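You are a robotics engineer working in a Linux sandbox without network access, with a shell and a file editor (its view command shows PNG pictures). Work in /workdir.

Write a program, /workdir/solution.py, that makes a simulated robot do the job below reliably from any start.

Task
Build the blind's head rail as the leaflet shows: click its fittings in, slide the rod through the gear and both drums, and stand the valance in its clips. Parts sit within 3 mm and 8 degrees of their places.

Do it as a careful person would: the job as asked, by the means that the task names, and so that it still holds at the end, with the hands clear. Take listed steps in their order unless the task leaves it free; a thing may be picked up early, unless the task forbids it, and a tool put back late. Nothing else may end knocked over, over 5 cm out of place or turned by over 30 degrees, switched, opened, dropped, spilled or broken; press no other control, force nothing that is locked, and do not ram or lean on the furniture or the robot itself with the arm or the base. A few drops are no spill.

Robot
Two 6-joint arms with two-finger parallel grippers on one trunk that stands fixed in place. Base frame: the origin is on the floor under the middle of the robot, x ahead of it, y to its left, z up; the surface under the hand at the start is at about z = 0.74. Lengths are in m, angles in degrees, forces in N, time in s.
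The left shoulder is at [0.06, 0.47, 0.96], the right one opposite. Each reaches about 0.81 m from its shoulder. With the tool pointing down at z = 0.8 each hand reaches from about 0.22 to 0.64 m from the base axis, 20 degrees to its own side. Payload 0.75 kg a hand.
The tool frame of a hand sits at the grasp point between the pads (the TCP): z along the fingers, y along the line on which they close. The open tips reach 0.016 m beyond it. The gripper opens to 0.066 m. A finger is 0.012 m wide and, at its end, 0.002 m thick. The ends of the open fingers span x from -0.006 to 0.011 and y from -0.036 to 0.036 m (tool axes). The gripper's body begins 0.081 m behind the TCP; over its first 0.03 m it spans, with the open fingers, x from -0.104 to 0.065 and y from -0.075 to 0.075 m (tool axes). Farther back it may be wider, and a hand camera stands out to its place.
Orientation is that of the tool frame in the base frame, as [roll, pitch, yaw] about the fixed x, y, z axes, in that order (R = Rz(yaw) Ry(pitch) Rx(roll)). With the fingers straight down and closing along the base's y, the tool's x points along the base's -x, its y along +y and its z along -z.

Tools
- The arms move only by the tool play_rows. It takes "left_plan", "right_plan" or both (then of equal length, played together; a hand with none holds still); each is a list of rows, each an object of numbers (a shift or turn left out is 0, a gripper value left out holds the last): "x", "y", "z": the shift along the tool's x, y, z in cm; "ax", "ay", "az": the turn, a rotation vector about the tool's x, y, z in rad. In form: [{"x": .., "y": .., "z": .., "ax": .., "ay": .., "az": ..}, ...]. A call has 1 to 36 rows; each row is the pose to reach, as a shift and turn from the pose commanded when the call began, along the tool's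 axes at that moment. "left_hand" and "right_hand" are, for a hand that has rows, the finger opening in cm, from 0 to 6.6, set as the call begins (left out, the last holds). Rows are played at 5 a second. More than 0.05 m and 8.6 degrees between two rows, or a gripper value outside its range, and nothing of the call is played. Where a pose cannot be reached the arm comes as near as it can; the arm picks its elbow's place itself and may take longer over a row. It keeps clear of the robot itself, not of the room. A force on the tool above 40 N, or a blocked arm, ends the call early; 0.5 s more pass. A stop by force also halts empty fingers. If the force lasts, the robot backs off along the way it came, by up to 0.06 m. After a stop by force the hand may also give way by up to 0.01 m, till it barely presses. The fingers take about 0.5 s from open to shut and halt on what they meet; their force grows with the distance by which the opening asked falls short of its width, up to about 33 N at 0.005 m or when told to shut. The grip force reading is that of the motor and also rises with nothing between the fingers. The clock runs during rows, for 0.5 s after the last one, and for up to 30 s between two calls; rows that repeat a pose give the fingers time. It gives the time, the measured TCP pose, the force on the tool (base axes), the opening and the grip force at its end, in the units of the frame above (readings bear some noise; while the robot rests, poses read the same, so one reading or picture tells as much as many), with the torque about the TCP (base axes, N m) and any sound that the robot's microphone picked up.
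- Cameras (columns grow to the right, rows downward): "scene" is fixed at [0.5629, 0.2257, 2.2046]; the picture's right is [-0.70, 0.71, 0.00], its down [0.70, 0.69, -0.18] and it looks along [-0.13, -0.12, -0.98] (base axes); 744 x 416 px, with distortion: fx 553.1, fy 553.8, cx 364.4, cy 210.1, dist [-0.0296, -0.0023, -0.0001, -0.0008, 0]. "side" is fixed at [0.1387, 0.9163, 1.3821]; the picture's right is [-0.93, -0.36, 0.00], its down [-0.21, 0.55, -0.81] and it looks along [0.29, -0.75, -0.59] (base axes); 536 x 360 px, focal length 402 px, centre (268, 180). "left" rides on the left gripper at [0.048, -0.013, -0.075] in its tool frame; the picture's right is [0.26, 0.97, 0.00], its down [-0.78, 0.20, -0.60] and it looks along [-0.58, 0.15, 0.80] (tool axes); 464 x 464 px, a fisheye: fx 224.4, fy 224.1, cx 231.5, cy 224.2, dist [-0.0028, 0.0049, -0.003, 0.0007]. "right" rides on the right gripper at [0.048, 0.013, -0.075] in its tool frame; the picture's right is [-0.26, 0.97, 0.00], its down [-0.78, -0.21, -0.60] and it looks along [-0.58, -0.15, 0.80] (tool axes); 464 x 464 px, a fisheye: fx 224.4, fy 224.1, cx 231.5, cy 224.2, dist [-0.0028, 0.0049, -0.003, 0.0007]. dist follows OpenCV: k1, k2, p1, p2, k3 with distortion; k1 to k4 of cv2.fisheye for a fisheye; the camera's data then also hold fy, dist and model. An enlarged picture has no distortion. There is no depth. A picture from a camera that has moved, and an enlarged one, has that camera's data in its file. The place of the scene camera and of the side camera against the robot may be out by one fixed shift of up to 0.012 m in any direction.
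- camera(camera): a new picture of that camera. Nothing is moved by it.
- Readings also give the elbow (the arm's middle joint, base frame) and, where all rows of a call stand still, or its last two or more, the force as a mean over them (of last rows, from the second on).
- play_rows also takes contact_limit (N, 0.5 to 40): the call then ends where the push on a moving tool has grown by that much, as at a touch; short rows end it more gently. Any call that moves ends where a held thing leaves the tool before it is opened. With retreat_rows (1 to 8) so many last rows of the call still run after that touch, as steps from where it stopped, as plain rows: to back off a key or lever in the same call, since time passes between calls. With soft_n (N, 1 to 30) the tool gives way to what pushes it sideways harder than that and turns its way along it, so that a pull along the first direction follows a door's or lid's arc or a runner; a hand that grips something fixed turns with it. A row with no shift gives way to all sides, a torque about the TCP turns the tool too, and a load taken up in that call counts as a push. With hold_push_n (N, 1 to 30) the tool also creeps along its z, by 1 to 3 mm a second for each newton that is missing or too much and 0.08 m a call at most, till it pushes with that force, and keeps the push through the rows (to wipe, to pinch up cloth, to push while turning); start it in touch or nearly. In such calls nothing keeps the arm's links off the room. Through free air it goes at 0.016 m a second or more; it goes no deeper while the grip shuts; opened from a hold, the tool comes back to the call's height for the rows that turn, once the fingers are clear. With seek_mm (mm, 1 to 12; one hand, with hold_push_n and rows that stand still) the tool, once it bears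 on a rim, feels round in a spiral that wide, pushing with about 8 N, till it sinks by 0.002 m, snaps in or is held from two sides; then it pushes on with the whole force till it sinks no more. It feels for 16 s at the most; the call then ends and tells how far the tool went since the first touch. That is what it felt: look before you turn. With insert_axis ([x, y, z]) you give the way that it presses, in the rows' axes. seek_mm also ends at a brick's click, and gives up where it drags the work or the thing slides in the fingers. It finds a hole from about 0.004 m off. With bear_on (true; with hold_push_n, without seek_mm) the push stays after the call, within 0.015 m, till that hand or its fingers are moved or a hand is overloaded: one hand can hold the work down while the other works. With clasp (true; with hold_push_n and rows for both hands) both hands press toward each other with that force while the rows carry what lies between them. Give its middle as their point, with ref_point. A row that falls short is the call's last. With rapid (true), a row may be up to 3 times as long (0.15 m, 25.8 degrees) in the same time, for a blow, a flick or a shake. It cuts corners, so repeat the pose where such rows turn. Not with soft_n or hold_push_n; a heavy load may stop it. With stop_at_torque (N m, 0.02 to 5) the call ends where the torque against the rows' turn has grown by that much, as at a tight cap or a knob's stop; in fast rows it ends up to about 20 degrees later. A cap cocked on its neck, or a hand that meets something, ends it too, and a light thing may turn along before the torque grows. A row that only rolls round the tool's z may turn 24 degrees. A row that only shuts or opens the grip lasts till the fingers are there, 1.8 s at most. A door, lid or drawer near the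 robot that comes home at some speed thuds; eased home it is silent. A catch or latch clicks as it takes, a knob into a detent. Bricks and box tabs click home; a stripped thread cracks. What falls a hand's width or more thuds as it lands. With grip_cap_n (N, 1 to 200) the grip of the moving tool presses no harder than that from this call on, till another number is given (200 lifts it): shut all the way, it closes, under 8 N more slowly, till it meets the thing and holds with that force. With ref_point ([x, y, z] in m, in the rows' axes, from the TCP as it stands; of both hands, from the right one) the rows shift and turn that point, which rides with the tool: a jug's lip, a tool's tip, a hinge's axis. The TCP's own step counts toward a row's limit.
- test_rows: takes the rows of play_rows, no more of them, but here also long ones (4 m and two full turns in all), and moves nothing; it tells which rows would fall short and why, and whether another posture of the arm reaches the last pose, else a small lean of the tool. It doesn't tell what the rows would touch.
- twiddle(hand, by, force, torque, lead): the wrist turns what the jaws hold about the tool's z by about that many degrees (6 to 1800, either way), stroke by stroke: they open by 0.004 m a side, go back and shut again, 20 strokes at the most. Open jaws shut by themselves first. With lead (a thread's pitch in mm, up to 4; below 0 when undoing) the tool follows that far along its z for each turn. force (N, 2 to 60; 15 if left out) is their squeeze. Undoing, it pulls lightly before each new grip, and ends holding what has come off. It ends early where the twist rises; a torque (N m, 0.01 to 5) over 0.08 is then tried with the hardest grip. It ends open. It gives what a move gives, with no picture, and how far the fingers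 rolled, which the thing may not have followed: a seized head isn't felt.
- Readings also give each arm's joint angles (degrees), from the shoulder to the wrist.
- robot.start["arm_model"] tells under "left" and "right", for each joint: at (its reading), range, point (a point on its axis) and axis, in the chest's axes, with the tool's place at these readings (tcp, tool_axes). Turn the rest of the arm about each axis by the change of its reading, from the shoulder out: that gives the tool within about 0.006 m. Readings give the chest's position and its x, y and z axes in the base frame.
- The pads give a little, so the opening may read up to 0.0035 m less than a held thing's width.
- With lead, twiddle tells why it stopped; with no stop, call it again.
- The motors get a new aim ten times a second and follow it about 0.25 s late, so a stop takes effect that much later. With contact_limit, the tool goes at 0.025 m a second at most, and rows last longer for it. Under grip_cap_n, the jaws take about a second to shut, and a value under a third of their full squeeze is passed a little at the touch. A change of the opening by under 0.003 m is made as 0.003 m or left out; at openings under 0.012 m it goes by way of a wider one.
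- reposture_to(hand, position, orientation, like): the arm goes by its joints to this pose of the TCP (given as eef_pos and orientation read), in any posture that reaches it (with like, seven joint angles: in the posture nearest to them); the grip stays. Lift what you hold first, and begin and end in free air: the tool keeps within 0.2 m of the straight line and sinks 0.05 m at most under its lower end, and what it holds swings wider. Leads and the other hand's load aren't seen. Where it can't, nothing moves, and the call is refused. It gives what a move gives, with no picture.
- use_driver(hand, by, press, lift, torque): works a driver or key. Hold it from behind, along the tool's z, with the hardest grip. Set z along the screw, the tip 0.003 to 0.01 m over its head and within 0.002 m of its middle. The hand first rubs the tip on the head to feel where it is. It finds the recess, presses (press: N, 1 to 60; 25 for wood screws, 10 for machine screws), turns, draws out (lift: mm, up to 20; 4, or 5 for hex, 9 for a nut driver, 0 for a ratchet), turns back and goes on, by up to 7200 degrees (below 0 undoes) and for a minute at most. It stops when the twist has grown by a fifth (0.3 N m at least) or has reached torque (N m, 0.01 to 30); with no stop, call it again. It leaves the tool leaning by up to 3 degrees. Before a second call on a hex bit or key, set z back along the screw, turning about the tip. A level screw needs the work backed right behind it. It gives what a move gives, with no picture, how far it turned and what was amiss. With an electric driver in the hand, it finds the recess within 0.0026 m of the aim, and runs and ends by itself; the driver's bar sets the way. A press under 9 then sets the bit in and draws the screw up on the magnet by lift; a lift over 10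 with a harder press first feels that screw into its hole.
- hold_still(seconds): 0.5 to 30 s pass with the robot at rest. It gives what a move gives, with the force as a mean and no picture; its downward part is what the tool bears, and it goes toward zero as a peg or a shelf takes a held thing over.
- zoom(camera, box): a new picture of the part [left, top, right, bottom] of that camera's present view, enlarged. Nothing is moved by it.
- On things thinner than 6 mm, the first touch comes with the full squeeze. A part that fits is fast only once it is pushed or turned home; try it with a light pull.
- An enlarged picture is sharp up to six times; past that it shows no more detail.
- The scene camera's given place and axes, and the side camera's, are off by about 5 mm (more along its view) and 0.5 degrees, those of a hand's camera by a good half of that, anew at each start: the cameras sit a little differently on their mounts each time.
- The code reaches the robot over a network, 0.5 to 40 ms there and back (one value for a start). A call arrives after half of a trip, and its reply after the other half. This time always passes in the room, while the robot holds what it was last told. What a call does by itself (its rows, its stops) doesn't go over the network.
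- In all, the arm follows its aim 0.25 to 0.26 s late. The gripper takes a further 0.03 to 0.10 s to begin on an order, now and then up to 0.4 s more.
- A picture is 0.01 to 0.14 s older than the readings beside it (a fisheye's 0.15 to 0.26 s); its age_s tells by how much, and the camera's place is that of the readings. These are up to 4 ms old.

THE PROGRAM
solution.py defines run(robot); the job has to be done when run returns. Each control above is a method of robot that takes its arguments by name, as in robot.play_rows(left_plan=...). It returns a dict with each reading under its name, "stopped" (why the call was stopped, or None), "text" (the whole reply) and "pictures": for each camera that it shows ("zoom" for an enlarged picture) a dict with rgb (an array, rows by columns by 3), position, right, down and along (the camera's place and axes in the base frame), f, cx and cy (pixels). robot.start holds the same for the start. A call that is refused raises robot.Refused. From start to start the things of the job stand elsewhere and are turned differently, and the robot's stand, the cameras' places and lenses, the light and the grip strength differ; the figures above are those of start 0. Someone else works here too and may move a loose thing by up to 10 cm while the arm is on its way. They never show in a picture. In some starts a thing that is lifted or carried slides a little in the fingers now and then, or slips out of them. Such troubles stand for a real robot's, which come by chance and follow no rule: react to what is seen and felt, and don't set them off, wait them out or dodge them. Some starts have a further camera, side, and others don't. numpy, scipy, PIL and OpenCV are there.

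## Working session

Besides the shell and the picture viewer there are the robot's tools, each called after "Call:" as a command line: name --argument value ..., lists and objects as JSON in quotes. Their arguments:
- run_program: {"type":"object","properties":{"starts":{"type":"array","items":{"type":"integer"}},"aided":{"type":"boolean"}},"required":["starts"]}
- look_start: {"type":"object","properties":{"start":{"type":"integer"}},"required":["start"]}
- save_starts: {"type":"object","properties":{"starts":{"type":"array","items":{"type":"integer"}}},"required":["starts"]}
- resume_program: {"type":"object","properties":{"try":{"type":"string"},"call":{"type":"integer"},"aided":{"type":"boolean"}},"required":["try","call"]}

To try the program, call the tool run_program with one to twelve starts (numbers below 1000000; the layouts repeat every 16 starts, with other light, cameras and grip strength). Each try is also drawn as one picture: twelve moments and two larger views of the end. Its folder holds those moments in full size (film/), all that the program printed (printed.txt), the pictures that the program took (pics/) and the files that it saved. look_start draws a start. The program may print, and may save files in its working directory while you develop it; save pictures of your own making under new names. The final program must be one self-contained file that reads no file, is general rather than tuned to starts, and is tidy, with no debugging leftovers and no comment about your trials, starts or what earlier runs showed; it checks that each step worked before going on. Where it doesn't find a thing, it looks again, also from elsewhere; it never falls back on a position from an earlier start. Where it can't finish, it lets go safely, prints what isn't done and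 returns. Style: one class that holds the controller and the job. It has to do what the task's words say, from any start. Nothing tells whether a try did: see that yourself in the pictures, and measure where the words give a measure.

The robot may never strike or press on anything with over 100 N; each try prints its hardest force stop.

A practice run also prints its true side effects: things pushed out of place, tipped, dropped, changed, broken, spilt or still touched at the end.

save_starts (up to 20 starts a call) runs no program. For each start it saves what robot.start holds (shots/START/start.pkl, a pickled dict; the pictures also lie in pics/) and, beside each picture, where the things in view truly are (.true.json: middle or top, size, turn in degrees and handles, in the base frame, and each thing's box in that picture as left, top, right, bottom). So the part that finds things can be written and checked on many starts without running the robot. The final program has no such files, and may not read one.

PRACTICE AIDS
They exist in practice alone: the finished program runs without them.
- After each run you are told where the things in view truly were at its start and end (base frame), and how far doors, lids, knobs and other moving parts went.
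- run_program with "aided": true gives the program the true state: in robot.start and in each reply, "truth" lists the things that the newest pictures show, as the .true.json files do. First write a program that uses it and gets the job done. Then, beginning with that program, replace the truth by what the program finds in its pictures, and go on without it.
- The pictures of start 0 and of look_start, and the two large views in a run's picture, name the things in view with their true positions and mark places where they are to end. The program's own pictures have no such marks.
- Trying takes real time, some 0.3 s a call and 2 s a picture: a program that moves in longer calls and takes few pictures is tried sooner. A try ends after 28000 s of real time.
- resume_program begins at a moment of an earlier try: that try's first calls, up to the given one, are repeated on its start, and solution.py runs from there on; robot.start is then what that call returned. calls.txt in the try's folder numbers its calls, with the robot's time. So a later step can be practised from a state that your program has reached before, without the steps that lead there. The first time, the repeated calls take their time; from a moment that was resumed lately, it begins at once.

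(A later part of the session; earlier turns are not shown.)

```bash
cd /workdir && ls && wc -l src/*.py && cat src/a_geom.py src/b_fit.py
```

```text
board.pkl
cal.py
cal2.py
dbg.py
det.pkl
dev.py
e1.py
e2.py
e3.py
e4.py
e5.py
e6.py
e7.py
e8.py
f1.py
f10.py
f11.py
f12.py
f13.py
f14.py
f15.py
f16.py
f17.py
f18.py
f2.py
f3.py
f4.py
f5.py
f6.py
f7.py
f8.py
f9.py
finger.pkl
g1.py
kin.pkl
lib0.py
mk.py
models.py
mont.py
old_chain.py
pics
plot.py
railviews.pkl
rect.py
rest.pkl
runs
shots
solution.py
src
start0
stitch.py
t.py
t1.py
t2.py
t3.py
t4.py
t5.py
t6.py
truth.py
v
x1.py
x2.py
x3.py
x4.py
x5.py
x6.py
x7.py
  212 src/a_geom.py
  219 src/b_fit.py
   84 src/c_arm.py
  194 src/d_shapes.py
  176 src/e_find.py
  146 src/m_class.py
  166 src/n_know.py
   74 src/o_see.py
  114 src/p_plan.py
   90 src/q_moves.py
   64 src/r_job.py
 1539 total
import itertools
import math
from types import SimpleNamespace as Record

import cv2
import numpy as np
from scipy.spatial import ConvexHull
from scipy.spatial.transform import Rotation

MM = 0.001
DEG = math.pi / 180
X, Y, Z = np.eye(3)


# ---------------------------------------------------------------- rigid poses

def unit(v):
    return v / (np.linalg.norm(v, axis=-1, keepdims=True) + 1e-12)


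def rotation(vector):
    return cv2.Rodrigues(np.asarray(vector, float))[0]


def rotvec(matrix):
    sine = 0.5 * np.array([matrix[2, 1] - matrix[1, 2], matrix[0, 2] - matrix[2, 0], matrix[1, 0] - matrix[0, 1]])
    size, cosine = math.sqrt(sine @ sine), 0.5 * (matrix[0, 0] + matrix[1, 1] + matrix[2, 2] - 1)
    if cosine < -0.9:
        return Rotation.from_matrix(matrix[:3, :3]).as_rotvec()
    return sine * (math.atan2(size, cosine) / size) if size > 1e-12 else sine


def pose(position=(0, 0, 0), axes=None):
    out = np.eye(4)
    out[:3, 3] = position
    if axes is not None:
        out[:3, :3] = axes
    return out


def shift(x=0.0, y=0.0, z=0.0):
    """A shift given in mm."""
    return pose((x * MM, y * MM, z * MM))


def turn(axis, degrees):
    return pose(axes=rotation(axis * degrees * DEG))


def inverse(frame):
    return pose(-frame[:3, :3].T @ frame[:3, 3], frame[:3, :3].T)


def apply(frame, points):
    return np.asarray(points) @ frame[:3, :3].T + frame[:3, 3]


def nudge(frame, step):
    """The frame shifted by step[:3] and turned about its own origin by step[3:], both in the outer axes."""
    return pose(frame[:3, 3] + step[:3], rotation(step[3:]) @ frame[:3, :3])


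def gap(goal, frame):
    """The step that nudges the frame onto the goal."""
    return np.concatenate([goal[:3, 3] - frame[:3, 3], rotvec(goal[:3, :3] @ frame[:3, :3].T)])


def cross_matrix(v):
    return np.array([[0, -v[2], v[1]], [v[2], 0, -v[0]], [-v[1], v[0], 0]])


# ---------------------------------------------------------------- solids made of convex pieces (corners in mm)

def box(xs, ys, zs):
    return np.array([(x, y, z) for x in xs for y in ys for z in zs], float)


def prism(span, outline):
    """An outline in (y, z), drawn out along x."""
    return np.array([(x, y, z) for x in span for y, z in outline], float)


def barrel(profile, y=0.0, z=0.0, sides=24):
    """A round piece along x, from a list of (x, radius)."""
    angles = np.arange(sides) * 2 * math.pi / sides
    return np.array([(x, y + r * math.sin(a), z + r * math.cos(a)) for x, r in profile for a in angles])


def mirrored(piece, x=1, y=1):
    return piece * np.array([x, y, 1.0])


def piece_depths(body, points):
    """For each point and piece, how far the point lies outside the piece (below zero: inside)."""
    return np.maximum.reduceat(points @ body.planes[:, :3].T + body.planes[:, 3], body.starts, axis=1)


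def solid(pieces, fillet=0.0, spacing=1.0):
    """A body with the planes of its pieces and with samples along the edges that a camera can show."""
    planes, starts, edges, corners, splits = [], [], [], [], []
    for piece in pieces:
        piece = np.asarray(piece, float) * MM
        hull = ConvexHull(piece)
        starts.append(len(planes))
        for plane in hull.equations:
            if all(plane[:3] @ other[:3] < 1 - 1e-7 for other in planes[starts[-1]:]):
                planes.append(plane)
        for face, others in enumerate(hull.neighbors):
            for k, other in enumerate(others):
                first, second = hull.equations[face, :3], hull.equations[other, :3]
                if other > face and first @ second < 1 - 1e-7:
                    edges.append((np.delete(hull.simplices[face], k) + len(corners), first, second))
        corners.extend(piece)
        splits.append(len(corners))
    corners = np.array(corners)
    rows = []
    for (a, b), first, second in edges:
        count = max(1, int(np.linalg.norm(corners[b] - corners[a]) / (spacing * MM)))
        rows += [(a, b, (k + 0.5) / count, *first, *second) for k in range(count)]
    rows = np.array(rows)
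    body = Record(planes=np.array(planes), starts=np.array(starts), corners=corners, splits=splits[:-1], spacing=spacing * MM)
    ends, part = rows[:, :2].astype(int), rows[:, 2:3]
    points = corners[ends[:, 0]] * (1 - part) + corners[ends[:, 1]] * part
    along, first, second = unit(corners[ends[:, 1]] - corners[ends[:, 0]]), rows[:, 3:6], rows[:, 6:9]
    across = np.cross(along, first)
    filled = sum(piece_depths(body, points + 0.1 * MM * (math.cos(a) * first + math.sin(a) * across)).min(1) < 0
                 for a in (np.arange(16) + 0.5) * math.pi / 8)
    sharp = (first * second).sum(1) < 0.9
    keep = np.where(sharp, (filled != 8) & (filled < 15), filled <= 8)
    body.points, body.along, body.first, body.second = points[keep], along[keep], first[keep], second[keep]
    body.ends, body.part = ends[keep], part[keep]
    body.sharp, body.hollow = sharp[keep], filled[keep] > 8
    body.fillet = np.where(body.sharp & ~body.hollow, fillet * MM, 0.0)[:, None]
    body.rank = (np.arange(keep.sum()) * 0.6180339887) % 1
    body.low, body.high = corners.min(0), corners.max(0)
    body.centre, body.radius = (body.low + body.high) / 2, np.linalg.norm(body.high - body.low) / 2
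    return body


def clearance(points, obstacles, most=0.02):
    """How far each point lies from the obstacles, a list of (body, pose), up to a limit."""
    room, low, high = np.full(len(points), most), points.min(0), points.max(0)
    for body, frame in obstacles:
        centre = apply(frame, body.centre)
        if np.linalg.norm(centre - np.clip(centre, low, high)) < body.radius + most:
            local = (points - frame[:3, 3]) @ frame[:3, :3]
            near = ((local > body.low - most) & (local < body.high + most)).all(1)
            if near.any():
                room[near] = np.minimum(room[near], piece_depths(body, local[near]).min(1))
    return room


def blocked(body, eye, points):
    """Which sight lines from the eye to the points (both in the body's frame) pass through the body."""
    out = np.zeros(len(points), bool)
    rays = points - eye
    with np.errstate(divide='ignore', invalid='ignore'):
        a, b = (body.low - eye) / rays, (body.high - eye) / rays
        near = np.maximum(np.minimum(a, b).max(1), 0) < np.minimum(np.maximum(a, b).min(1), 1)
        if near.any():
            slope = rays[near].astype(np.float32) @ body.planes[:, :3].T.astype(np.float32) + np.float32(1e-12)
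            cut = -(body.planes[:, :3] @ eye + body.planes[:, 3]).astype(np.float32) / slope
            enter = np.maximum.reduceat(np.where(slope < 0, cut, 0), body.starts, axis=1)
            leave = np.minimum.reduceat(np.where(slope > 0, cut, 1), body.starts, axis=1)
            out[near] = (np.maximum(enter, 0) < np.minimum(leave, 1)).any(1)
    return out


# ---------------------------------------------------------------- cameras

def camera_pose(picture):
    axes = np.array([picture['right'], picture['down'], picture['along']], float).T
    u, _, vt = np.linalg.svd(axes)
    return pose(picture['position'], u @ vt)


def project(picture, points):
    """Pixels of points that are given in the camera's frame."""
    x, y, z = points[..., 0], points[..., 1], points[..., 2]
    model, k = picture.get('model'), picture.get('dist')
    if model == 'fisheye':
        r = np.hypot(x, y) + 1e-12
        angle = np.arctan2(r, z)
        a2 = angle * angle
        scale = angle * (1 + a2 * (k[0] + a2 * (k[1] + a2 * (k[2] + a2 * k[3])))) / r
        x, y = x * scale, y * scale
    else:
        z = np.maximum(z, 1e-4)
        x, y = x / z, y / z
        if k is not None:
            r2 = np.minimum(x * x + y * y, 2.0)
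            gain = 1 + r2 * (k[0] + r2 * (k[1] + r2 * k[4]))
            x, y = (x * gain + 2 * k[2] * x * y + k[3] * (r2 + 2 * x * x),
                    y * gain + k[2] * (r2 + 2 * y * y) + 2 * k[3] * x * y)
    return np.stack([picture['f'] * x + picture['cx'] - 0.5,
                     picture.get('fy', picture['f']) * y + picture['cy'] - 0.5], -1)


def in_picture(picture, points, pixels, margin=4):
    height, width = picture['rgb'].shape[:2]
    inside = ((pixels[..., 0] > margin) & (pixels[..., 0] < width - 1 - margin) & (pixels[..., 1] > margin)
              & (pixels[..., 1] < height - 1 - margin) & (points[..., 2] > 0.01))
    if picture.get('model') == 'fisheye':
        inside &= np.hypot(pixels[..., 0] - picture['cx'], pixels[..., 1] - picture['cy']) < 1.04 * picture['f']
    return inside


def sample(image, pixels):
    pixels = np.asarray(pixels, np.float32)
    flat = pixels.reshape(-1, 1, 2) if pixels.ndim == 2 else pixels
    out = cv2.remap(image, flat[..., 0], flat[..., 1], cv2.INTER_LINEAR, borderMode=cv2.BORDER_REPLICATE)
    return out[:, 0] if pixels.ndim == 2 else out


# ---------------------------------------------------------------- fitting the edges of solids to a picture

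def prepare(picture):
    """Adds the smoothed picture and its colour gradients, scaled so that 1 is a faint edge."""
    if 'slopes' not in picture:
        raw = np.asarray(picture['rgb'], np.float32)
        smooth = cv2.GaussianBlur(raw, (0, 0), 0.8)
        slopes = [cv2.Sobel(smooth, cv2.CV_32F, 1 - k, k, scale=0.125) for k in (0, 1)]
        size = np.sqrt((slopes[0] ** 2 + slopes[1] ** 2).mean(2))
        noise = float(np.percentile(size[::3, ::3], 35))
        picture.update(smooth=smooth, slopes=slopes,
                       faint=0.4 + 2.0 * noise + 0.012 * cv2.blur(smooth.mean(2), (5, 5)))
    return picture


def edge_samples(picture, items, index, step=3.0, most=500):
    """The visible edge samples of one of the items, a list of (body, its pose in the camera's frame)."""
    body, frame = items[index][:2]
    eye = inverse(frame)[:3, 3]
    sight = eye - body.points
    first, second = (sight * body.first).sum(1), (sight * body.second).sum(1)
    distance = np.linalg.norm(sight, axis=1)
    outline = first * second < 0
    density = body.spacing * picture['f'] / distance / step
    chosen = np.flatnonzero((outline | (body.sharp & (first > 0))) & (body.rank < density))
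    seen = apply(frame, body.points[chosen])
    chosen = chosen[in_picture(picture, seen, project(picture, seen))]
    if len(chosen) > 2 * most:
        chosen = chosen[body.rank[chosen] < np.minimum(density[chosen], 1) * 2 * most / len(chosen)]
    sight, n1, n2 = unit(sight[chosen]), body.first[chosen], body.second[chosen]
    outward = unit(np.cross(body.along[chosen], sight))
    outward *= np.sign((outward * (n1 + n2)).sum(1, keepdims=True) + 1e-12)
    probes = apply(frame, body.points[chosen] + 0.3 * MM * sight + 0.05 * MM * unit(n1 + n2))
    clear = np.ones(len(chosen), bool)
    for other, place, *_ in items:
        back = inverse(place)
        clear[clear] = ~blocked(other, back[:3, 3], apply(back, probes[clear]))
    clear &= np.linalg.norm(np.cross(body.along[chosen], sight), axis=1) > 0.3
    bulge = np.where(outline[chosen, None], outward, unit(n1 + n2))
    core = (n1 + n2) / np.maximum(1 + (n1 * n2).sum(1, keepdims=True), 0.5)
    points = body.points[chosen] + body.fillet[chosen] * (bulge - core)
    weight = np.where(body.hollow[chosen], 0.4, np.where(outline[chosen], 1.0, 0.6))
    chosen = chosen[clear]
    return Record(index=chosen, points=points[clear], along=body.along[chosen], outward=outward[clear],
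                  weight=weight[clear], outline=outline[chosen] & ~body.hollow[chosen])


def edge_geometry(picture, frame, edges):
    """Pixels, outward normals in the picture, and how a nudge of the pose moves each sample along its normal."""
    points = apply(frame, edges.points)
    pixels = project(picture, points)
    rates = np.stack([project(picture, points + 1e-6 * axis) - pixels for axis in (X, Y, Z)], -1) * 1e6
    tangent = unit(np.einsum('nij,nj->ni', rates, edges.along @ frame[:3, :3].T))
    normal = np.stack([-tangent[:, 1], tangent[:, 0]], -1)
    pull = np.einsum('ni,nij->nj', normal, rates)
    sign = np.sign((pull * (edges.outward @ frame[:3, :3].T)).sum(1, keepdims=True) + 1e-12)
    pull *= sign
    return pixels, normal * sign, np.hstack([pull, np.cross(points - frame[:3, 3], pull)])


def edge_profiles(picture, pixels, normal, reach):
    """How clearly the picture shows an edge of each sample's direction, pixel by pixel along its normal."""
    offsets = np.arange(-reach, reach + 1, dtype=np.float32)
    spots = pixels[:, None] + offsets[None, :, None] * normal[:, None]
    gx, gy = (sample(slope, spots) for slope in picture['slopes'])
    nx, ny = normal[:, None, :1].astype(np.float32), normal[:, None, 1:].astype(np.float32)
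    across = np.sqrt(((gx * nx + gy * ny) ** 2).mean(2))
    along = np.sqrt(((gy * nx - gx * ny) ** 2).mean(2))
    strength = np.maximum(across - 1.2 * along, 0) / sample(picture['faint'], spots)
    left, middle, right = across[:, :-2], across[:, 1:-1], across[:, 2:]
    peak = (middle >= left) & (middle > right)
    fine = 0.5 * (left - right) / np.minimum(left - 2 * middle + right, -1e-6)
    quality = strength[:, 1:-1] ** 2 / (1.5 + strength[:, 1:-1] ** 2) * (0.7 + 0.3 * np.tanh(strength[:, 1:-1] / 6))
    return offsets[1:-1] + np.clip(fine, -0.5, 0.5), np.where(peak, quality, 0)


def match_edges(picture, items, frames, samples, reach):
    """For all samples: the candidate edges, and the rates by which the items' nudges move the samples."""
    rows, offsets, qualities = [], [], []
    for k, (frame, edges) in enumerate(zip(frames, samples)):
        if len(edges.points):
            pixels, normal, rates = edge_geometry(picture, frame, edges)
            offset, quality = edge_profiles(picture, pixels, normal, reach)
            row = np.zeros((len(rates), 6 * len(frames)))
            row[:, 6 * k:6 * k + 6] = rates
            rows.append(row)
            offsets.append(offset)
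            qualities.append(quality)
    return np.vstack(rows), np.vstack(offsets), np.vstack(qualities)


def best_match(offsets, qualities, moved, width):
    miss = offsets - moved[:, None]
    support = qualities * np.exp(-0.5 * (miss / width) ** 2)
    best = support.argmax(1)[:, None]
    return np.take_along_axis(miss, best, 1)[:, 0], np.take_along_axis(support, best, 1)[:, 0]


def fit_edges(picture, items, count, spread, search=True, trust=0.05):
    """Fits the first `count` items to the picture; the others only hide things.

    `spread` maps independent unit errors to the items' nudges. The result holds the fitted poses, the
    information that the picture gives on their nudges, and for each item the share of its edges that were found.
    """
    prepare(picture)
    start = [item[1] for item in items[:count]]

    def placed(errors):
        steps = (spread @ errors).reshape(-1, 6)
        return [nudge(frame, step) for frame, step in zip(start, steps)]

    def visible(frames, step, most):
        scene = [(item[0], frame) for item, frame in zip(items, frames)] + list(items[count:])
        return [edge_samples(picture, scene, k, step, most) for k in range(count)]

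    def descend(errors, rates, offsets, qualities, weight, widths):
        change = np.zeros(len(errors))
        for width in widths:
            miss, support = best_match(offsets, qualities, rates @ change, width)
            pull = weight * support / (support + 0.25) * trust * 4 / width ** 2
            change += np.linalg.solve(rates.T @ (rates * pull[:, None]) + np.eye(len(errors)),
                                      rates.T @ (pull * miss) - errors - change)
        miss, support = best_match(offsets, qualities, rates @ change, widths[-1])
        merit = (weight * support).sum() * trust * 4 - 0.5 * (errors + change) @ (errors + change)
        return errors + change, merit

    guesses = [np.zeros(spread.shape[1])]
    samples = visible(start, 5.0, 160)
    if sum(len(edges.points) for edges in samples) < 8:
        return None
    if search:
        guesses += coarse_guesses(picture, start, samples, spread)
    outcomes = []
    for errors in guesses:
        frames = placed(errors)
        if errors.any():
            samples = visible(frames, 5.0, 160)
        if sum(len(edges.points) for edges in samples) >= 8:
            weight = np.concatenate([edges.weight for edges in samples])
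            for reach, widths in ((9, (3.0, 2.5, 2.0)), (5, (1.6, 1.2, 1.0))):
                rates, offsets, qualities = match_edges(picture, items, placed(errors), samples, reach)
                errors, merit = descend(errors, rates @ spread, offsets, qualities, weight, widths)
            outcomes.append((merit, errors))
    errors = max(outcomes, key=lambda outcome: outcome[0])[1]
    samples = visible(placed(errors), 2.5, 450)
    weight = np.concatenate([edges.weight for edges in samples])
    if len(weight) < 8:
        return None
    for widths in ((1.2, 1.0, 0.8), (0.8, 0.7, 0.7)):
        rates, offsets, qualities = match_edges(picture, items, placed(errors), samples, 4)
        before = errors
        errors, _ = descend(errors, rates @ spread, offsets, qualities, weight, widths)
    miss, support = best_match(offsets, qualities, rates @ spread @ (errors - before), 0.8)
    pull = weight * support / (support + 0.25) * trust * 4 / 0.7 ** 2
    owner = np.concatenate([np.full(len(edges.points), k) for k, edges in enumerate(samples)])
    amount = np.bincount(owner, weight, count)
    return Record(frames=placed(errors), errors=errors, information=rates.T @ (rates * pull[:, None]),
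                  gradient=rates.T @ (pull * miss), amount=amount, samples=samples, miss=miss, support=support,
                  found=np.bincount(owner, weight * support, count) / np.maximum(amount, 1e-9))


def direction_maps(picture, window, cell):
    """For eight directions: how clearly each cell of the window shows an edge that runs that way."""
    gx, gy = (slope[window] for slope in picture['slopes'])
    xx, yy, xy = (a[..., 0] * b[..., 0] + a[..., 1] * b[..., 1] + a[..., 2] * b[..., 2]
                  for a, b in ((gx, gx), (gy, gy), (gx, gy)))
    size = np.hypot(xx - yy, 2 * xy) + np.float32(1e-6)
    strength = size / (3 * picture['faint'][window] ** 2)
    quality = strength / (3 + strength) * (0.6 + 0.4 * strength / (40 + strength))
    cosine, sine = (xx - yy) / size, 2 * xy / size
    maps = []
    for k in range(8):
        match = np.maximum(cosine * np.float32(math.cos(k * math.pi / 4)) + sine * np.float32(math.sin(k * math.pi / 4)), 0)
        maps.append(cv2.dilate(quality * match * match, np.ones((cell, cell), np.uint8), anchor=(0, 0))[::cell, ::cell])
    return np.stack(maps, -1)


def coarse_guesses(picture, frames, samples, spread, keep=3):
    """Errors within the spread under which the samples fall near edges of their own direction."""
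    pixels, normals, rates = [], [], []
    for k, (frame, edges) in enumerate(zip(frames, samples)):
        if len(edges.points):
            here, normal, _ = edge_geometry(picture, frame, edges)
            steps = [project(picture, apply(nudge(frame, 1e-5 * step), edges.points)) - here for step in np.eye(6)]
            pixels.append(here)
            normals.append(normal)
            rates.append(np.stack(steps, -1) * 1e5 @ spread[6 * k:6 * k + 6])
    pixels, normals, rates = np.vstack(pixels), np.vstack(normals), np.vstack(rates)
    weight = np.concatenate([edges.weight for edges in samples]).astype(np.float32)
    _, sizes, axes = np.linalg.svd(rates.reshape(-1, rates.shape[2]) / math.sqrt(len(rates)), full_matrices=False)
    axes, sizes = axes[sizes > 0.3], sizes[sizes > 0.3]
    if not len(sizes) or sizes[0] < 0.8:
        return []
    rates = (rates @ axes.T).astype(np.float32)
    reach = min(3.5 * sizes[0] + 6, 120)
    left, top = np.maximum(pixels.min(0) - reach, 0).astype(int)
    right, bottom = (pixels.max(0) + reach).astype(int)
    cell = 2 if sizes[0] > 4 else 1
    maps = direction_maps(picture, (slice(top, bottom), slice(left, right)), cell)
    direction = np.rint(np.arctan2(normals[:, 1], normals[:, 0]) * 8 / math.pi).astype(int)[:, None] % 8
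    base = ((pixels - (left, top) + 0.5) / cell).astype(np.float32)
    random = np.random.default_rng(0)
    crowd = random.normal(size=(1500, len(sizes))) * 1.25
    for width in np.geomspace(max(sizes[0] / 3.5, 1.8), 1.3, 4):
        span = 2 * int(0.7 * width / cell + 0.5) + 1
        field = cv2.GaussianBlur(cv2.dilate(maps, np.ones((span, span), np.uint8)), (0, 0), 0.6 * width / cell)
        field -= 0.5 * cv2.blur(field, (4 * span + 5, 4 * span + 5))
        u, v = (np.clip(base[:, k:k + 1] + rates[:, k] @ (crowd.T / cell).astype(np.float32), 0,
                        field.shape[1 - k] - 1).astype(np.int32) for k in (0, 1))
        merit = weight @ field[v, u, direction] / weight.sum() - 0.002 * (crowd ** 2).sum(1)
        order, leaders = np.argsort(-merit)[:300], []
        while len(order) and len(leaders) < 10:
            leaders.append(crowd[order[0]])
            order = order[np.linalg.norm((crowd[order] - leaders[-1]) * sizes, axis=1) > 1.5 * width]
        scatter = np.minimum(0.8 * width / sizes, 0.8)
        crowd = np.vstack([leaders] + [leader + random.normal(size=(90, len(sizes))) * scatter for leader in leaders])
    return [leader @ axes for leader in leaders[:keep]]
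```

```bash
cd /workdir && cat src/c_arm.py src/d_shapes.py
```

```text
# ---------------------------------------------------------------- the arms: turning base, shoulder, elbow, ball wrist

USED_JOINTS = [0, 1, 3, 4, 5, 6]
FRICTION = np.array([0.30, 0.58, 0.40, 0.10, 0.10, 0.35]) * DEG     # how far a moving joint trails its aim
GIVE = np.array([1.33, 0.21, 0.24, 0.90, 0.45, 5.00]) * DEG         # how far a joint yields to 1 N m
DOWN = pose(axes=np.diag([-1.0, 1.0, -1.0]))


def arm_chain(model, chest):
    """An arm's measures, with joint angles that count in the same sense on both sides."""
    points, side = np.array(model['point']), math.copysign(1, model['axis'][0][2])
    signs, upper = np.array([side, 1, 1, side, 1, side]), points[3] - points[1]
    limits = np.array(model['range'])[USED_JOINTS] * signs[:, None] * DEG
    return Record(signs=signs, shoulder=np.asarray(chest) + points[1], upper=np.linalg.norm(upper),
                  fore=np.linalg.norm(points[5] - points[3]), hand=np.linalg.norm(model['tcp'] - points[5]),
                  kink=math.atan2(upper @ np.cross(model['axis'][1], Z), upper[2]) - model['at'][1] * DEG,
                  low=limits.min(1), high=limits.max(1))


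def spin_y(angle):
    c, s = math.cos(angle), math.sin(angle)
    return np.array([[c, 0, s], [0, 1, 0], [-s, 0, c]])


def spin_z(angle):
    c, s = math.cos(angle), math.sin(angle)
    return np.array([[c, -s, 0], [s, c, 0], [0, 0, 1]])


def links(chain, q):
    """The tool's pose, and for each joint its axis and a point on it."""
    base = spin_z(q[0])
    elbow = chain.shoulder + (base @ spin_y(q[1] + chain.kink))[:, 2] * chain.upper
    fore = base @ spin_y(q[1] + q[2])
    wrist = elbow + fore[:, 2] * chain.fore
    rolled = fore @ spin_z(q[3])
    tool = rolled @ spin_y(q[4]) @ spin_z(q[5])
    axes = np.array([Z, base[:, 1], base[:, 1], fore[:, 2], rolled[:, 1], tool[:, 2]])
    points = np.array([chain.shoulder, chain.shoulder, elbow, wrist, wrist, wrist])
    return pose(wrist + tool[:, 2] * chain.hand, tool), axes, points


def forward(chain, q):
    return links(chain, q)[0]


def joint_rates(chain, q, point):
    """How each joint nudges a frame at this point that rides on the tool."""
    _, axes, points = links(chain, q)
    return np.vstack([np.cross(axes, point - points).T, axes.T])


def solve_joints(chain, tools):
    """The joints for tool poses, elbow up and wrist bent down, limits aside. Out of reach, the arm is stretched."""
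    x, y, z = np.moveaxis(tools[..., :3, 3] - tools[..., :3, 2] * chain.hand - chain.shoulder, -1, 0)
    bend = np.arccos(np.clip((x * x + y * y + z * z - chain.upper ** 2 - chain.fore ** 2) / (2 * chain.upper * chain.fore), -1, 1))
    swing = np.arctan2(y, x)
    lean = np.arctan2(np.hypot(x, y), z) - np.arctan2(np.sin(bend), chain.upper / chain.fore + np.cos(bend))
    (c0, c1), (s0, s1) = np.cos([swing, lean + bend])[..., None], np.sin([swing, lean + bend])[..., None]
    out, up = c0 * tools[..., 0, :3] + s0 * tools[..., 1, :3], tools[..., 2, :3]
    u, v, w = c1 * out - s1 * up, c0 * tools[..., 1, :3] - s0 * tools[..., 0, :3], s1 * out + c1 * up
    return np.stack([swing, lean - chain.kink, bend + chain.kink, np.arctan2(v[..., 2], u[..., 2]),
                     np.arccos(np.clip(w[..., 2], -1, 1)), np.arctan2(w[..., 1], -w[..., 0])], -1)


def strain(chain, q):
    """How awkward these postures are; infinite for those that leave no room to correct."""
    low, high = chain.low + 8 * DEG, chain.high - 8 * DEG
    low[[2, 4]], low[0], high[0] = (16 * DEG + chain.kink, 14 * DEG), -100 * DEG, 100 * DEG
    spare = np.minimum(q - low, high - q).min(-1)
    return np.where(spare > 0, np.maximum(1 - spare / (22 * DEG), 0) ** 2, np.inf)


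def sag(chain, q):
    """How far the arm's own weight bends each joint past its aim."""
    tool, axes, points = links(chain, q)
    shoulder, _, elbow, wrist = points[:4]
    hand = wrist + 0.105 * tool[:3, 2] - 0.007 * tool[:3, 0]
    weights = np.array([[0, 0, 0], [5.6, 5.0, 4.9], [0, 5.0, 4.9], [0, 0, 4.9], [0, 0, 4.9], [0, 0, 4.9]])
    centres = np.array([shoulder + 0.67 * (elbow - shoulder), elbow + 0.62 * (wrist - elbow), hand])
    levers = weights @ centres - weights.sum(1, keepdims=True) * points
    return GIVE * (axes[:, 1] * levers[:, 0] - axes[:, 0] * levers[:, 1])


# ---------------------------------------------------------------- the gripper (mm, in the tool's frame)

TABLE = 0.74
OPEN = 0.066
CRUISE = TABLE + 0.075          # the height at which the hand and its load pass over the work
TIP = shift(3.8, 0, 15.6)       # the middle between the fingertips


def finger_pieces():
    """The finger on the +y side of the shut gripper."""
    def corners(x, z, outer):
        return [(x, 0.098 * (15.65 - z) - 0.1, z), (x, outer, z)]

    front, back = corners(19.2, -38.5, 25.7), corners(-22.9, -44.6, 28.5)
    knuckle = [p for a in np.arange(24) * math.pi / 12 for p in corners(21.1 + 7.8 * math.sin(a), 7.8 * math.cos(a) - 51.3, 24.2)]
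    root = front + corners(-22.9, -44.6, 24.2) + corners(-26.3, -56, 24.2) + corners(21.1, -56, 24.2)
    return [np.vstack([box((-1.4, 9.0), (-0.1, 0.02), (15.65,)), front, back]), np.array(knuckle), np.array(root)]


def hand_probes():
    """Points on the hand's surface: their places, how they move with the opening, and the room that each needs."""
    rows = []
    for depth in (0, 2, 4.5, 7, 10, 13, 16, 20, 24, 28, 33, 38, 44, 50, 57, 65, 74, 85):
        x0, x1, y0, y1 = (np.interp(depth, (0, 54, 62, 85), side) for side in
                          ((-2, -21.5, -26, -27), (9.5, 21, 29, 27), (0, 5.3, 6, 6), (0.8, 26, 26, 24)))
        xs = np.linspace(x0, x1, 5)
        ring = [(x, y1) for x in xs] + [(x, y0) for x in xs[::2]] + [(x, (y0 + y1) / 2) for x in (x0, x1)]
        rows += [(x, side * y, 15.65 - depth, side / 2, max(depth - 25, 0) * 0.06) for x, y in ring for side in (1, -1)]
    body = [box(np.linspace(-27, 27, 4), np.linspace(-75, 75, 11), (-81,)), box((-27, 27), (-75, -38, 0, 38, 75), (-105,)),
            box((43, 54, 65), (-24, -8, 8, 24), (-73, -90)), box((-104, -85, -66, -47), (-21, 0, 21), (-94, -125)),
            box((-35, 35), (-35, 35), (-140, -175, -215))]
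    rows = np.array(rows + [(*point, 0, 5) for point in np.vstack(body)])
    return Record(points=rows[:, :3] * MM, spread=rows[:, 3:4] * Y, room=rows[:, 4] * MM)


def hand_points(tool, opening):
    return apply(tool, HAND.points + HAND.spread * opening)


def hand_room(tool, opening, obstacles):
    """How much room the hand has to spare in this pose."""
    points = hand_points(tool, opening)
    return (np.minimum(clearance(points, obstacles), points[:, 2] - TABLE + 1.5 * MM) - HAND.room).min()


FINGERS = [solid([mirrored(piece, 1, side) for piece in finger_pieces()]) for side in (1, -1)]
FINGER_ROOTS = [solid([box((-24, 19), (-side * 6, side * 22), (-81, -54))], spacing=20) for side in (1, -1)]
PALM = solid([box((-27, 30), (-75, 75), (-110, -80))], spacing=20)
HAND = hand_probes()
PLATFORM = solid([box((-200, 185), (-605, 605), (780, 835))], spacing=50)


# ---------------------------------------------------------------- the kit (mm; x along the rail, z up)

def both_ways(piece, x=-1, y=1):
    return [piece, mirrored(piece, x, y)]


def rail_pieces():
    ribs = (-220.6, -205.2, -187.2, -157.1, -121.8, -77.7, 77.7, 121.8, 150.1, 186.3, 205.2, 220.6)
    nubs = [x + side * 10.9 for x in (-139, 0, 139) for side in (1, -1)]
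    return ([box((-222, 222), (-28.5, 28.5), (0, 1.9))] + both_ways(box((-222, 222), (26.1, 28.5), (0, 39.8)), 1, -1)
            + [box((x - 1, x + 1), (-15.1, 15.1), (1.9, 7.5)) for x in ribs]
            + [box((x - 1.5, x + 1.5), (-28.5, -26.1), (39.8, 42.5)) for x in nubs])


def rest_pieces():
    blocks = [((-13, 63), (0, 6)), ((-12.9, 8.6), (6, 16)), ((-12.9, -5.3), (6, 22.2)), ((5.3, 8.6), (6, 22.2)),
              ((33.4, 39.4), (6, 25.8)), ((47.3, 53.4), (6, 25.8))]
    return [box((-110, 110), (15.2, 35), (0, 6))] + [p for ys, zs in blocks for p in both_ways(box((110, 130), ys, zs))]


def board_pieces():
    return ([box((-150, 150), (-30, 30), (0, 6)), box((-6, 144), (0, 1.8), (6, 40))]
            + [box((x - 12.5, x + 12.5), (y - 0.8, y + 0.8), (6, 8.6)) for x in (-115, -40) for y in (-12.8, 12.8)])


def cradle_pieces():
    post = prism((15, 20), [(7.55, 3.2), (20.1, 3.2), (20.1, 34.6), (11, 34.6), (7.55, 24.7)])
    return ([box((-20, 20), (-25, 25), (0, 3.2))] + both_ways(box((15, 20), (-7.55, 7.55), (3.2, 13.4)))
            + both_ways(post) + both_ways(mirrored(post, 1, -1)))


def clip_pieces():
    span = (-7.9, 7.9)
    return [prism(span, [(-3, 0), (0, 4.1), (0, 42), (-1.4, 42), (-3, 40.4)]), box(span, (0, 6.4), (38.2, 42)),
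            prism(span, [(3.3, 38.2), (6.4, 38.2), (6.4, 26.1), (4.6, 26.1), (3.3, 28.6)]), box(span, (-13.1, -3), (0, 4.1)),
            prism(span, [(-13.1, 4.1), (-10, 4.1), (-10, 16.2), (-12, 21.2), (-13.1, 21.2)])]


def resting_poses(body, twins):
    """The poses in which the body can lie on a level top, the steadiest first."""
    cells = np.random.default_rng(0).uniform(body.low, body.high, (4000, 3))
    middle = cells[piece_depths(body, cells).min(1) < 0].mean(0)
    planes, found = ConvexHull(body.corners).equations, []
    for plane in planes[np.argsort(-(planes[:, :3] @ middle + planes[:, 3]))]:
        down = plane[:3]
        if any((twin[:3, :3] @ down) @ other[2, :3] < -0.97 for _, other in found for twin in twins):
            continue
        forth = unit(np.cross(Y if abs(down[1]) < 0.8 else Z, -down))
        frame = pose((0, 0, -plane[3]), [forth, np.cross(-down, forth), -down])
        corners = apply(frame, body.corners)
        foot = ConvexHull(corners[corners[:, 2] < 0.01 * MM, :2]).equations
        margin = -(foot[:, :2] @ apply(frame, middle)[:2] + foot[:, 2]).max()
        if margin > 0.8 * MM:
            frame[:2, 3] = -apply(frame, body.centre)[:2]
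            found.append((margin / apply(frame, middle)[2], frame))
    return [frame for _, frame in sorted(found, key=lambda one: -one[0])]


def kind(name, pieces, tint, fillet=0.0, spacing=1.0, twins=(), rolls=False, count=1, rests=None, steady=1):
    """A kind of thing. Its twins are the turns about its middle that leave it looking the same; the first `steady` of
    its rests are fit to put it down in."""
    body = solid(pieces, fillet, spacing)
    twins = [np.eye(4)] + [pose(body.centre) @ turn(axis, 180) @ pose(-body.centre) for axis in twins]
    return Record(name=name, body=body, tint=np.float32(tint), twins=twins, rolls=rolls, count=count, steady=steady,
                  long=body.radius > 0.1, rests=rests or resting_poses(body, twins))


# A tint is a list of shades: (brightness, red, blue) against the table in logarithms, then their spreads.
WHITE = [(0.6, -0.13, 0.09, 0.4, 0.05, 0.07)]
GREY = [(0.4, -0.18, 0.16, 0.35, 0.05, 0.06)]
CREAM = [(0.67, -0.1, -0.01, 0.3, 0.04, 0.06)]
BLUE = [(0.0, -0.58, 0.52, 0.45, 0.2, 0.16)]
WOOD = [(0.4, 0.065, -0.16, 0.25, 0.04, 0.08), (-0.35, 0.2, -0.38, 0.3, 0.05, 0.1)]
BLACK = [(-0.25, -0.125, 0.125, 0.35, 0.05, 0.06), (-1.15, -0.04, 0.06, 0.3, 0.08, 0.1)]
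BRASS = [(0.1, 0.04, -0.6, 0.5, 0.07, 0.2)]
ORANGE = [(0.5, 0.14, -0.32, 0.25, 0.06, 0.2), (-0.1, 0.29, -0.7, 0.3, 0.05, 0.18), (-0.85, 0.41, -1.0, 0.35, 0.08, 0.22)]

LEVEL = [np.eye(4)]
RAIL = kind('head rail', rail_pieces(), WHITE, 0.3, 1.5, rests=LEVEL)
REST = kind('rest', rest_pieces(), WOOD, 0.0, 1.5, rests=LEVEL)
BOARD = kind('board', board_pieces(), WOOD, 0.0, 1.5, rests=LEVEL)
LEAFLET = kind('leaflet', [prism((-210, 210), [(0, 0), (148, 257), (149, 256.4), (1, 0)])], WHITE, 0.0, 3.0, rests=LEVEL)
ROD = kind('tilt rod', [barrel([(-176, 1.5), (-168, 3.46), (168, 3.46), (176, 1.5)], sides=6)], GREY, 0.0, 1.5,
           (X, Y, Z), rolls=True, rests=[shift(z=3) @ turn(X, 30)])
VALANCE = kind('valance', [box((-225, 225), (-3, 3), (0, 52))], WHITE, 0.3, 1.5, (Z,), rests=LEVEL)
GEAR = kind('tilt gear', [box((-13, 13), (-25, 25), (0, 8.4)), barrel([(-13, 13), (13, 13)], 0, 20.6)]
            + both_ways(box((-11.2, 11.2), (10.7, 22.8), (8.4, 28.8)), 1, -1), GREY, 0.8, twins=(Z,), steady=2)
LOCK = kind('cord lock', [box((-16, 16), (-25, 25), (0, 8.3))] + both_ways(box((12.3, 16), (-20, 20), (8.3, 31.7)))
            + both_ways(barrel([(-12.3, 4.8), (12.3, 4.8)], 8.1, 23.6, 16), 1, -1), BLACK + BRASS, 0.5, twins=(Z,), steady=3)
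CRADLE = kind('drum cradle', cradle_pieces(), CREAM, 0.3, twins=(Z,), count=2, steady=3)
DRUM = kind('ladder drum', [barrel([(-20, 7), (20, 7)]), barrel([(-13.5, 11.6), (-12, 13), (12, 13), (13.5, 11.6)])],
            BLUE, twins=(X, Y, Z), rolls=True, count=2, rests=[shift(z=13), shift(z=20) @ turn(Y, 90)])
COVER = kind('drum cover', [box((-21, 21), (-22, 22), (7.3, 9.7)), box((-4.9, 4.9), (-14.7, 14.7), (9.7, 19.8))]
             + both_ways(prism((15, 20), [(-9.2, 7.3), (9.2, 7.3), (-7, 0), (7, 0)])), GREY, 0.3, twins=(Z,), count=2)
PLATE = kind('end plate', [box((-5.5, 5.5), (-25.5, 25.5), (0, 36.7))], BLACK, 0.3, twins=(X, Y, Z), count=2, steady=2)
CLIP = kind('valance clip', clip_pieces(), ORANGE, 0.2, 0.7, count=3, steady=2)
CLIP.rests.sort(key=lambda rest: -abs(rest[2, 0]))
FITTINGS = [GEAR, LOCK, CRADLE, DRUM, COVER, PLATE, CLIP]


# ---------------------------------------------------------------- how the parts can be held, and where they go

def grips(kind, pinches):
    """All ways to hold a thing, from pinches given as (middle, closing axis, width, cost).

    Each way has the tool's pose in the thing's frame, with the fingertips a little past the pinch's middle.
    """
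    found = {}
    for middle, axis, width, cost in pinches:
        for twin, side, angle in itertools.product(kind.twins, (1, -1), np.arange(0, 360, 7.5)):
            closing = side * twin[:3, :3] @ axis
            forth = rotation(closing * angle * DEG) @ np.roll(axis, 1)
            tool = pose(apply(twin, np.array(middle) * MM) + 3 * MM * forth,
                        np.array([np.cross(closing, forth), closing, forth]).T) @ inverse(TIP)
            if piece_depths(kind.body, hand_points(tool, width * MM)).min() > -0.5 * MM:
                found[tuple(np.round(tool, 4).flat)] = tool, width * MM, cost
    tools, widths, costs = map(np.array, zip(*found.values()))
    return Record(tools=tools, widths=widths, costs=costs)


GEAR.grips = grips(GEAR, [((0, 0, 14), X, 26, 0), ((0, 0, 27), X, 26, 0.6), ((0, 0, 19), Y, 45.6, 0)])
LOCK.grips = grips(LOCK, [((0, 0, 18), X, 32, 0), ((0, 0, 26), X, 32, 0.4), ((0, 0, 4.2), Y, 50, 1)])
CRADLE.grips = grips(CRADLE, [((0, 0, 11), X, 40, 0), ((0, 13, 20), X, 40, 0.7), ((0, 14.5, 28), X, 40, 1.2),
                              ((17.5, 0, 18), Y, 40.2, 2)])
DRUM.grips = grips(DRUM, [((0, 0, 0), Y, 26, 0), ((0, 0, 0), X, 40, 2)])
COVER.grips = grips(COVER, [((0, 0, 16), X, 9.8, 0), ((0, 0, 16), Y, 29.4, 0.3), ((0, 0, 8.5), Y, 44, 2), ((0, 0, 6), X, 42, 2)])
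PLATE.grips = grips(PLATE, [((0, 0, 22), X, 11, 0), ((0, 0, 30), X, 11, 0.4), ((0, 0, 18.35), Y, 51, 0.3),
                            ((1.5, 0, 22), Y, 51, 0), ((0, 0, 18.35), Z, 36.7, 0.5)])
CLIP.grips = grips(CLIP, [((0, 1.7, 34), Y, 9.4, 0), ((2, 1.7, 36), Y, 9.4, 0.3), ((-2, 1.7, 36), Y, 9.4, 0.3),
                          ((0, -6.55, 11), Y, 13.1, 1), ((0, -1, 21), Z, 42, 2)])

# The leaflet's steps before and after the rod: a kind, its place on the rail, and the heights above that place
# at which it enters a narrow gap on its way down.
BEFORE_ROD = ([(GEAR, shift(-172.2, 0, 3), (37, 4.5)), (LOCK, shift(168.2, 0, 3), (37, 4.5))]
              + [(kind, shift(x, 0, z), gates) for kind, z, gates in ((CRADLE, 3, (37, 4.5)), (DRUM, 23.5, (21,)), (COVER, 30.3, (7,)))
                 for x in (-99.8, 99.8)])
AFTER_ROD = ([(PLATE, shift(x, 0, 3), (37, 4.5)) for x in (-213, 213)]
             + [(CLIP, shift(x, -28.5, 1.6), (13,)) for x in (-139, 0, 139)])
ROD_PLACE, VALANCE_PLACE = shift(-24, 0, 22.5), shift(0, -35, 5.7)
ON_REST = [(ROD, shift(0, 0, 19) @ turn(X, 30)), (VALANCE, shift(0, 43.3, 6))]
```

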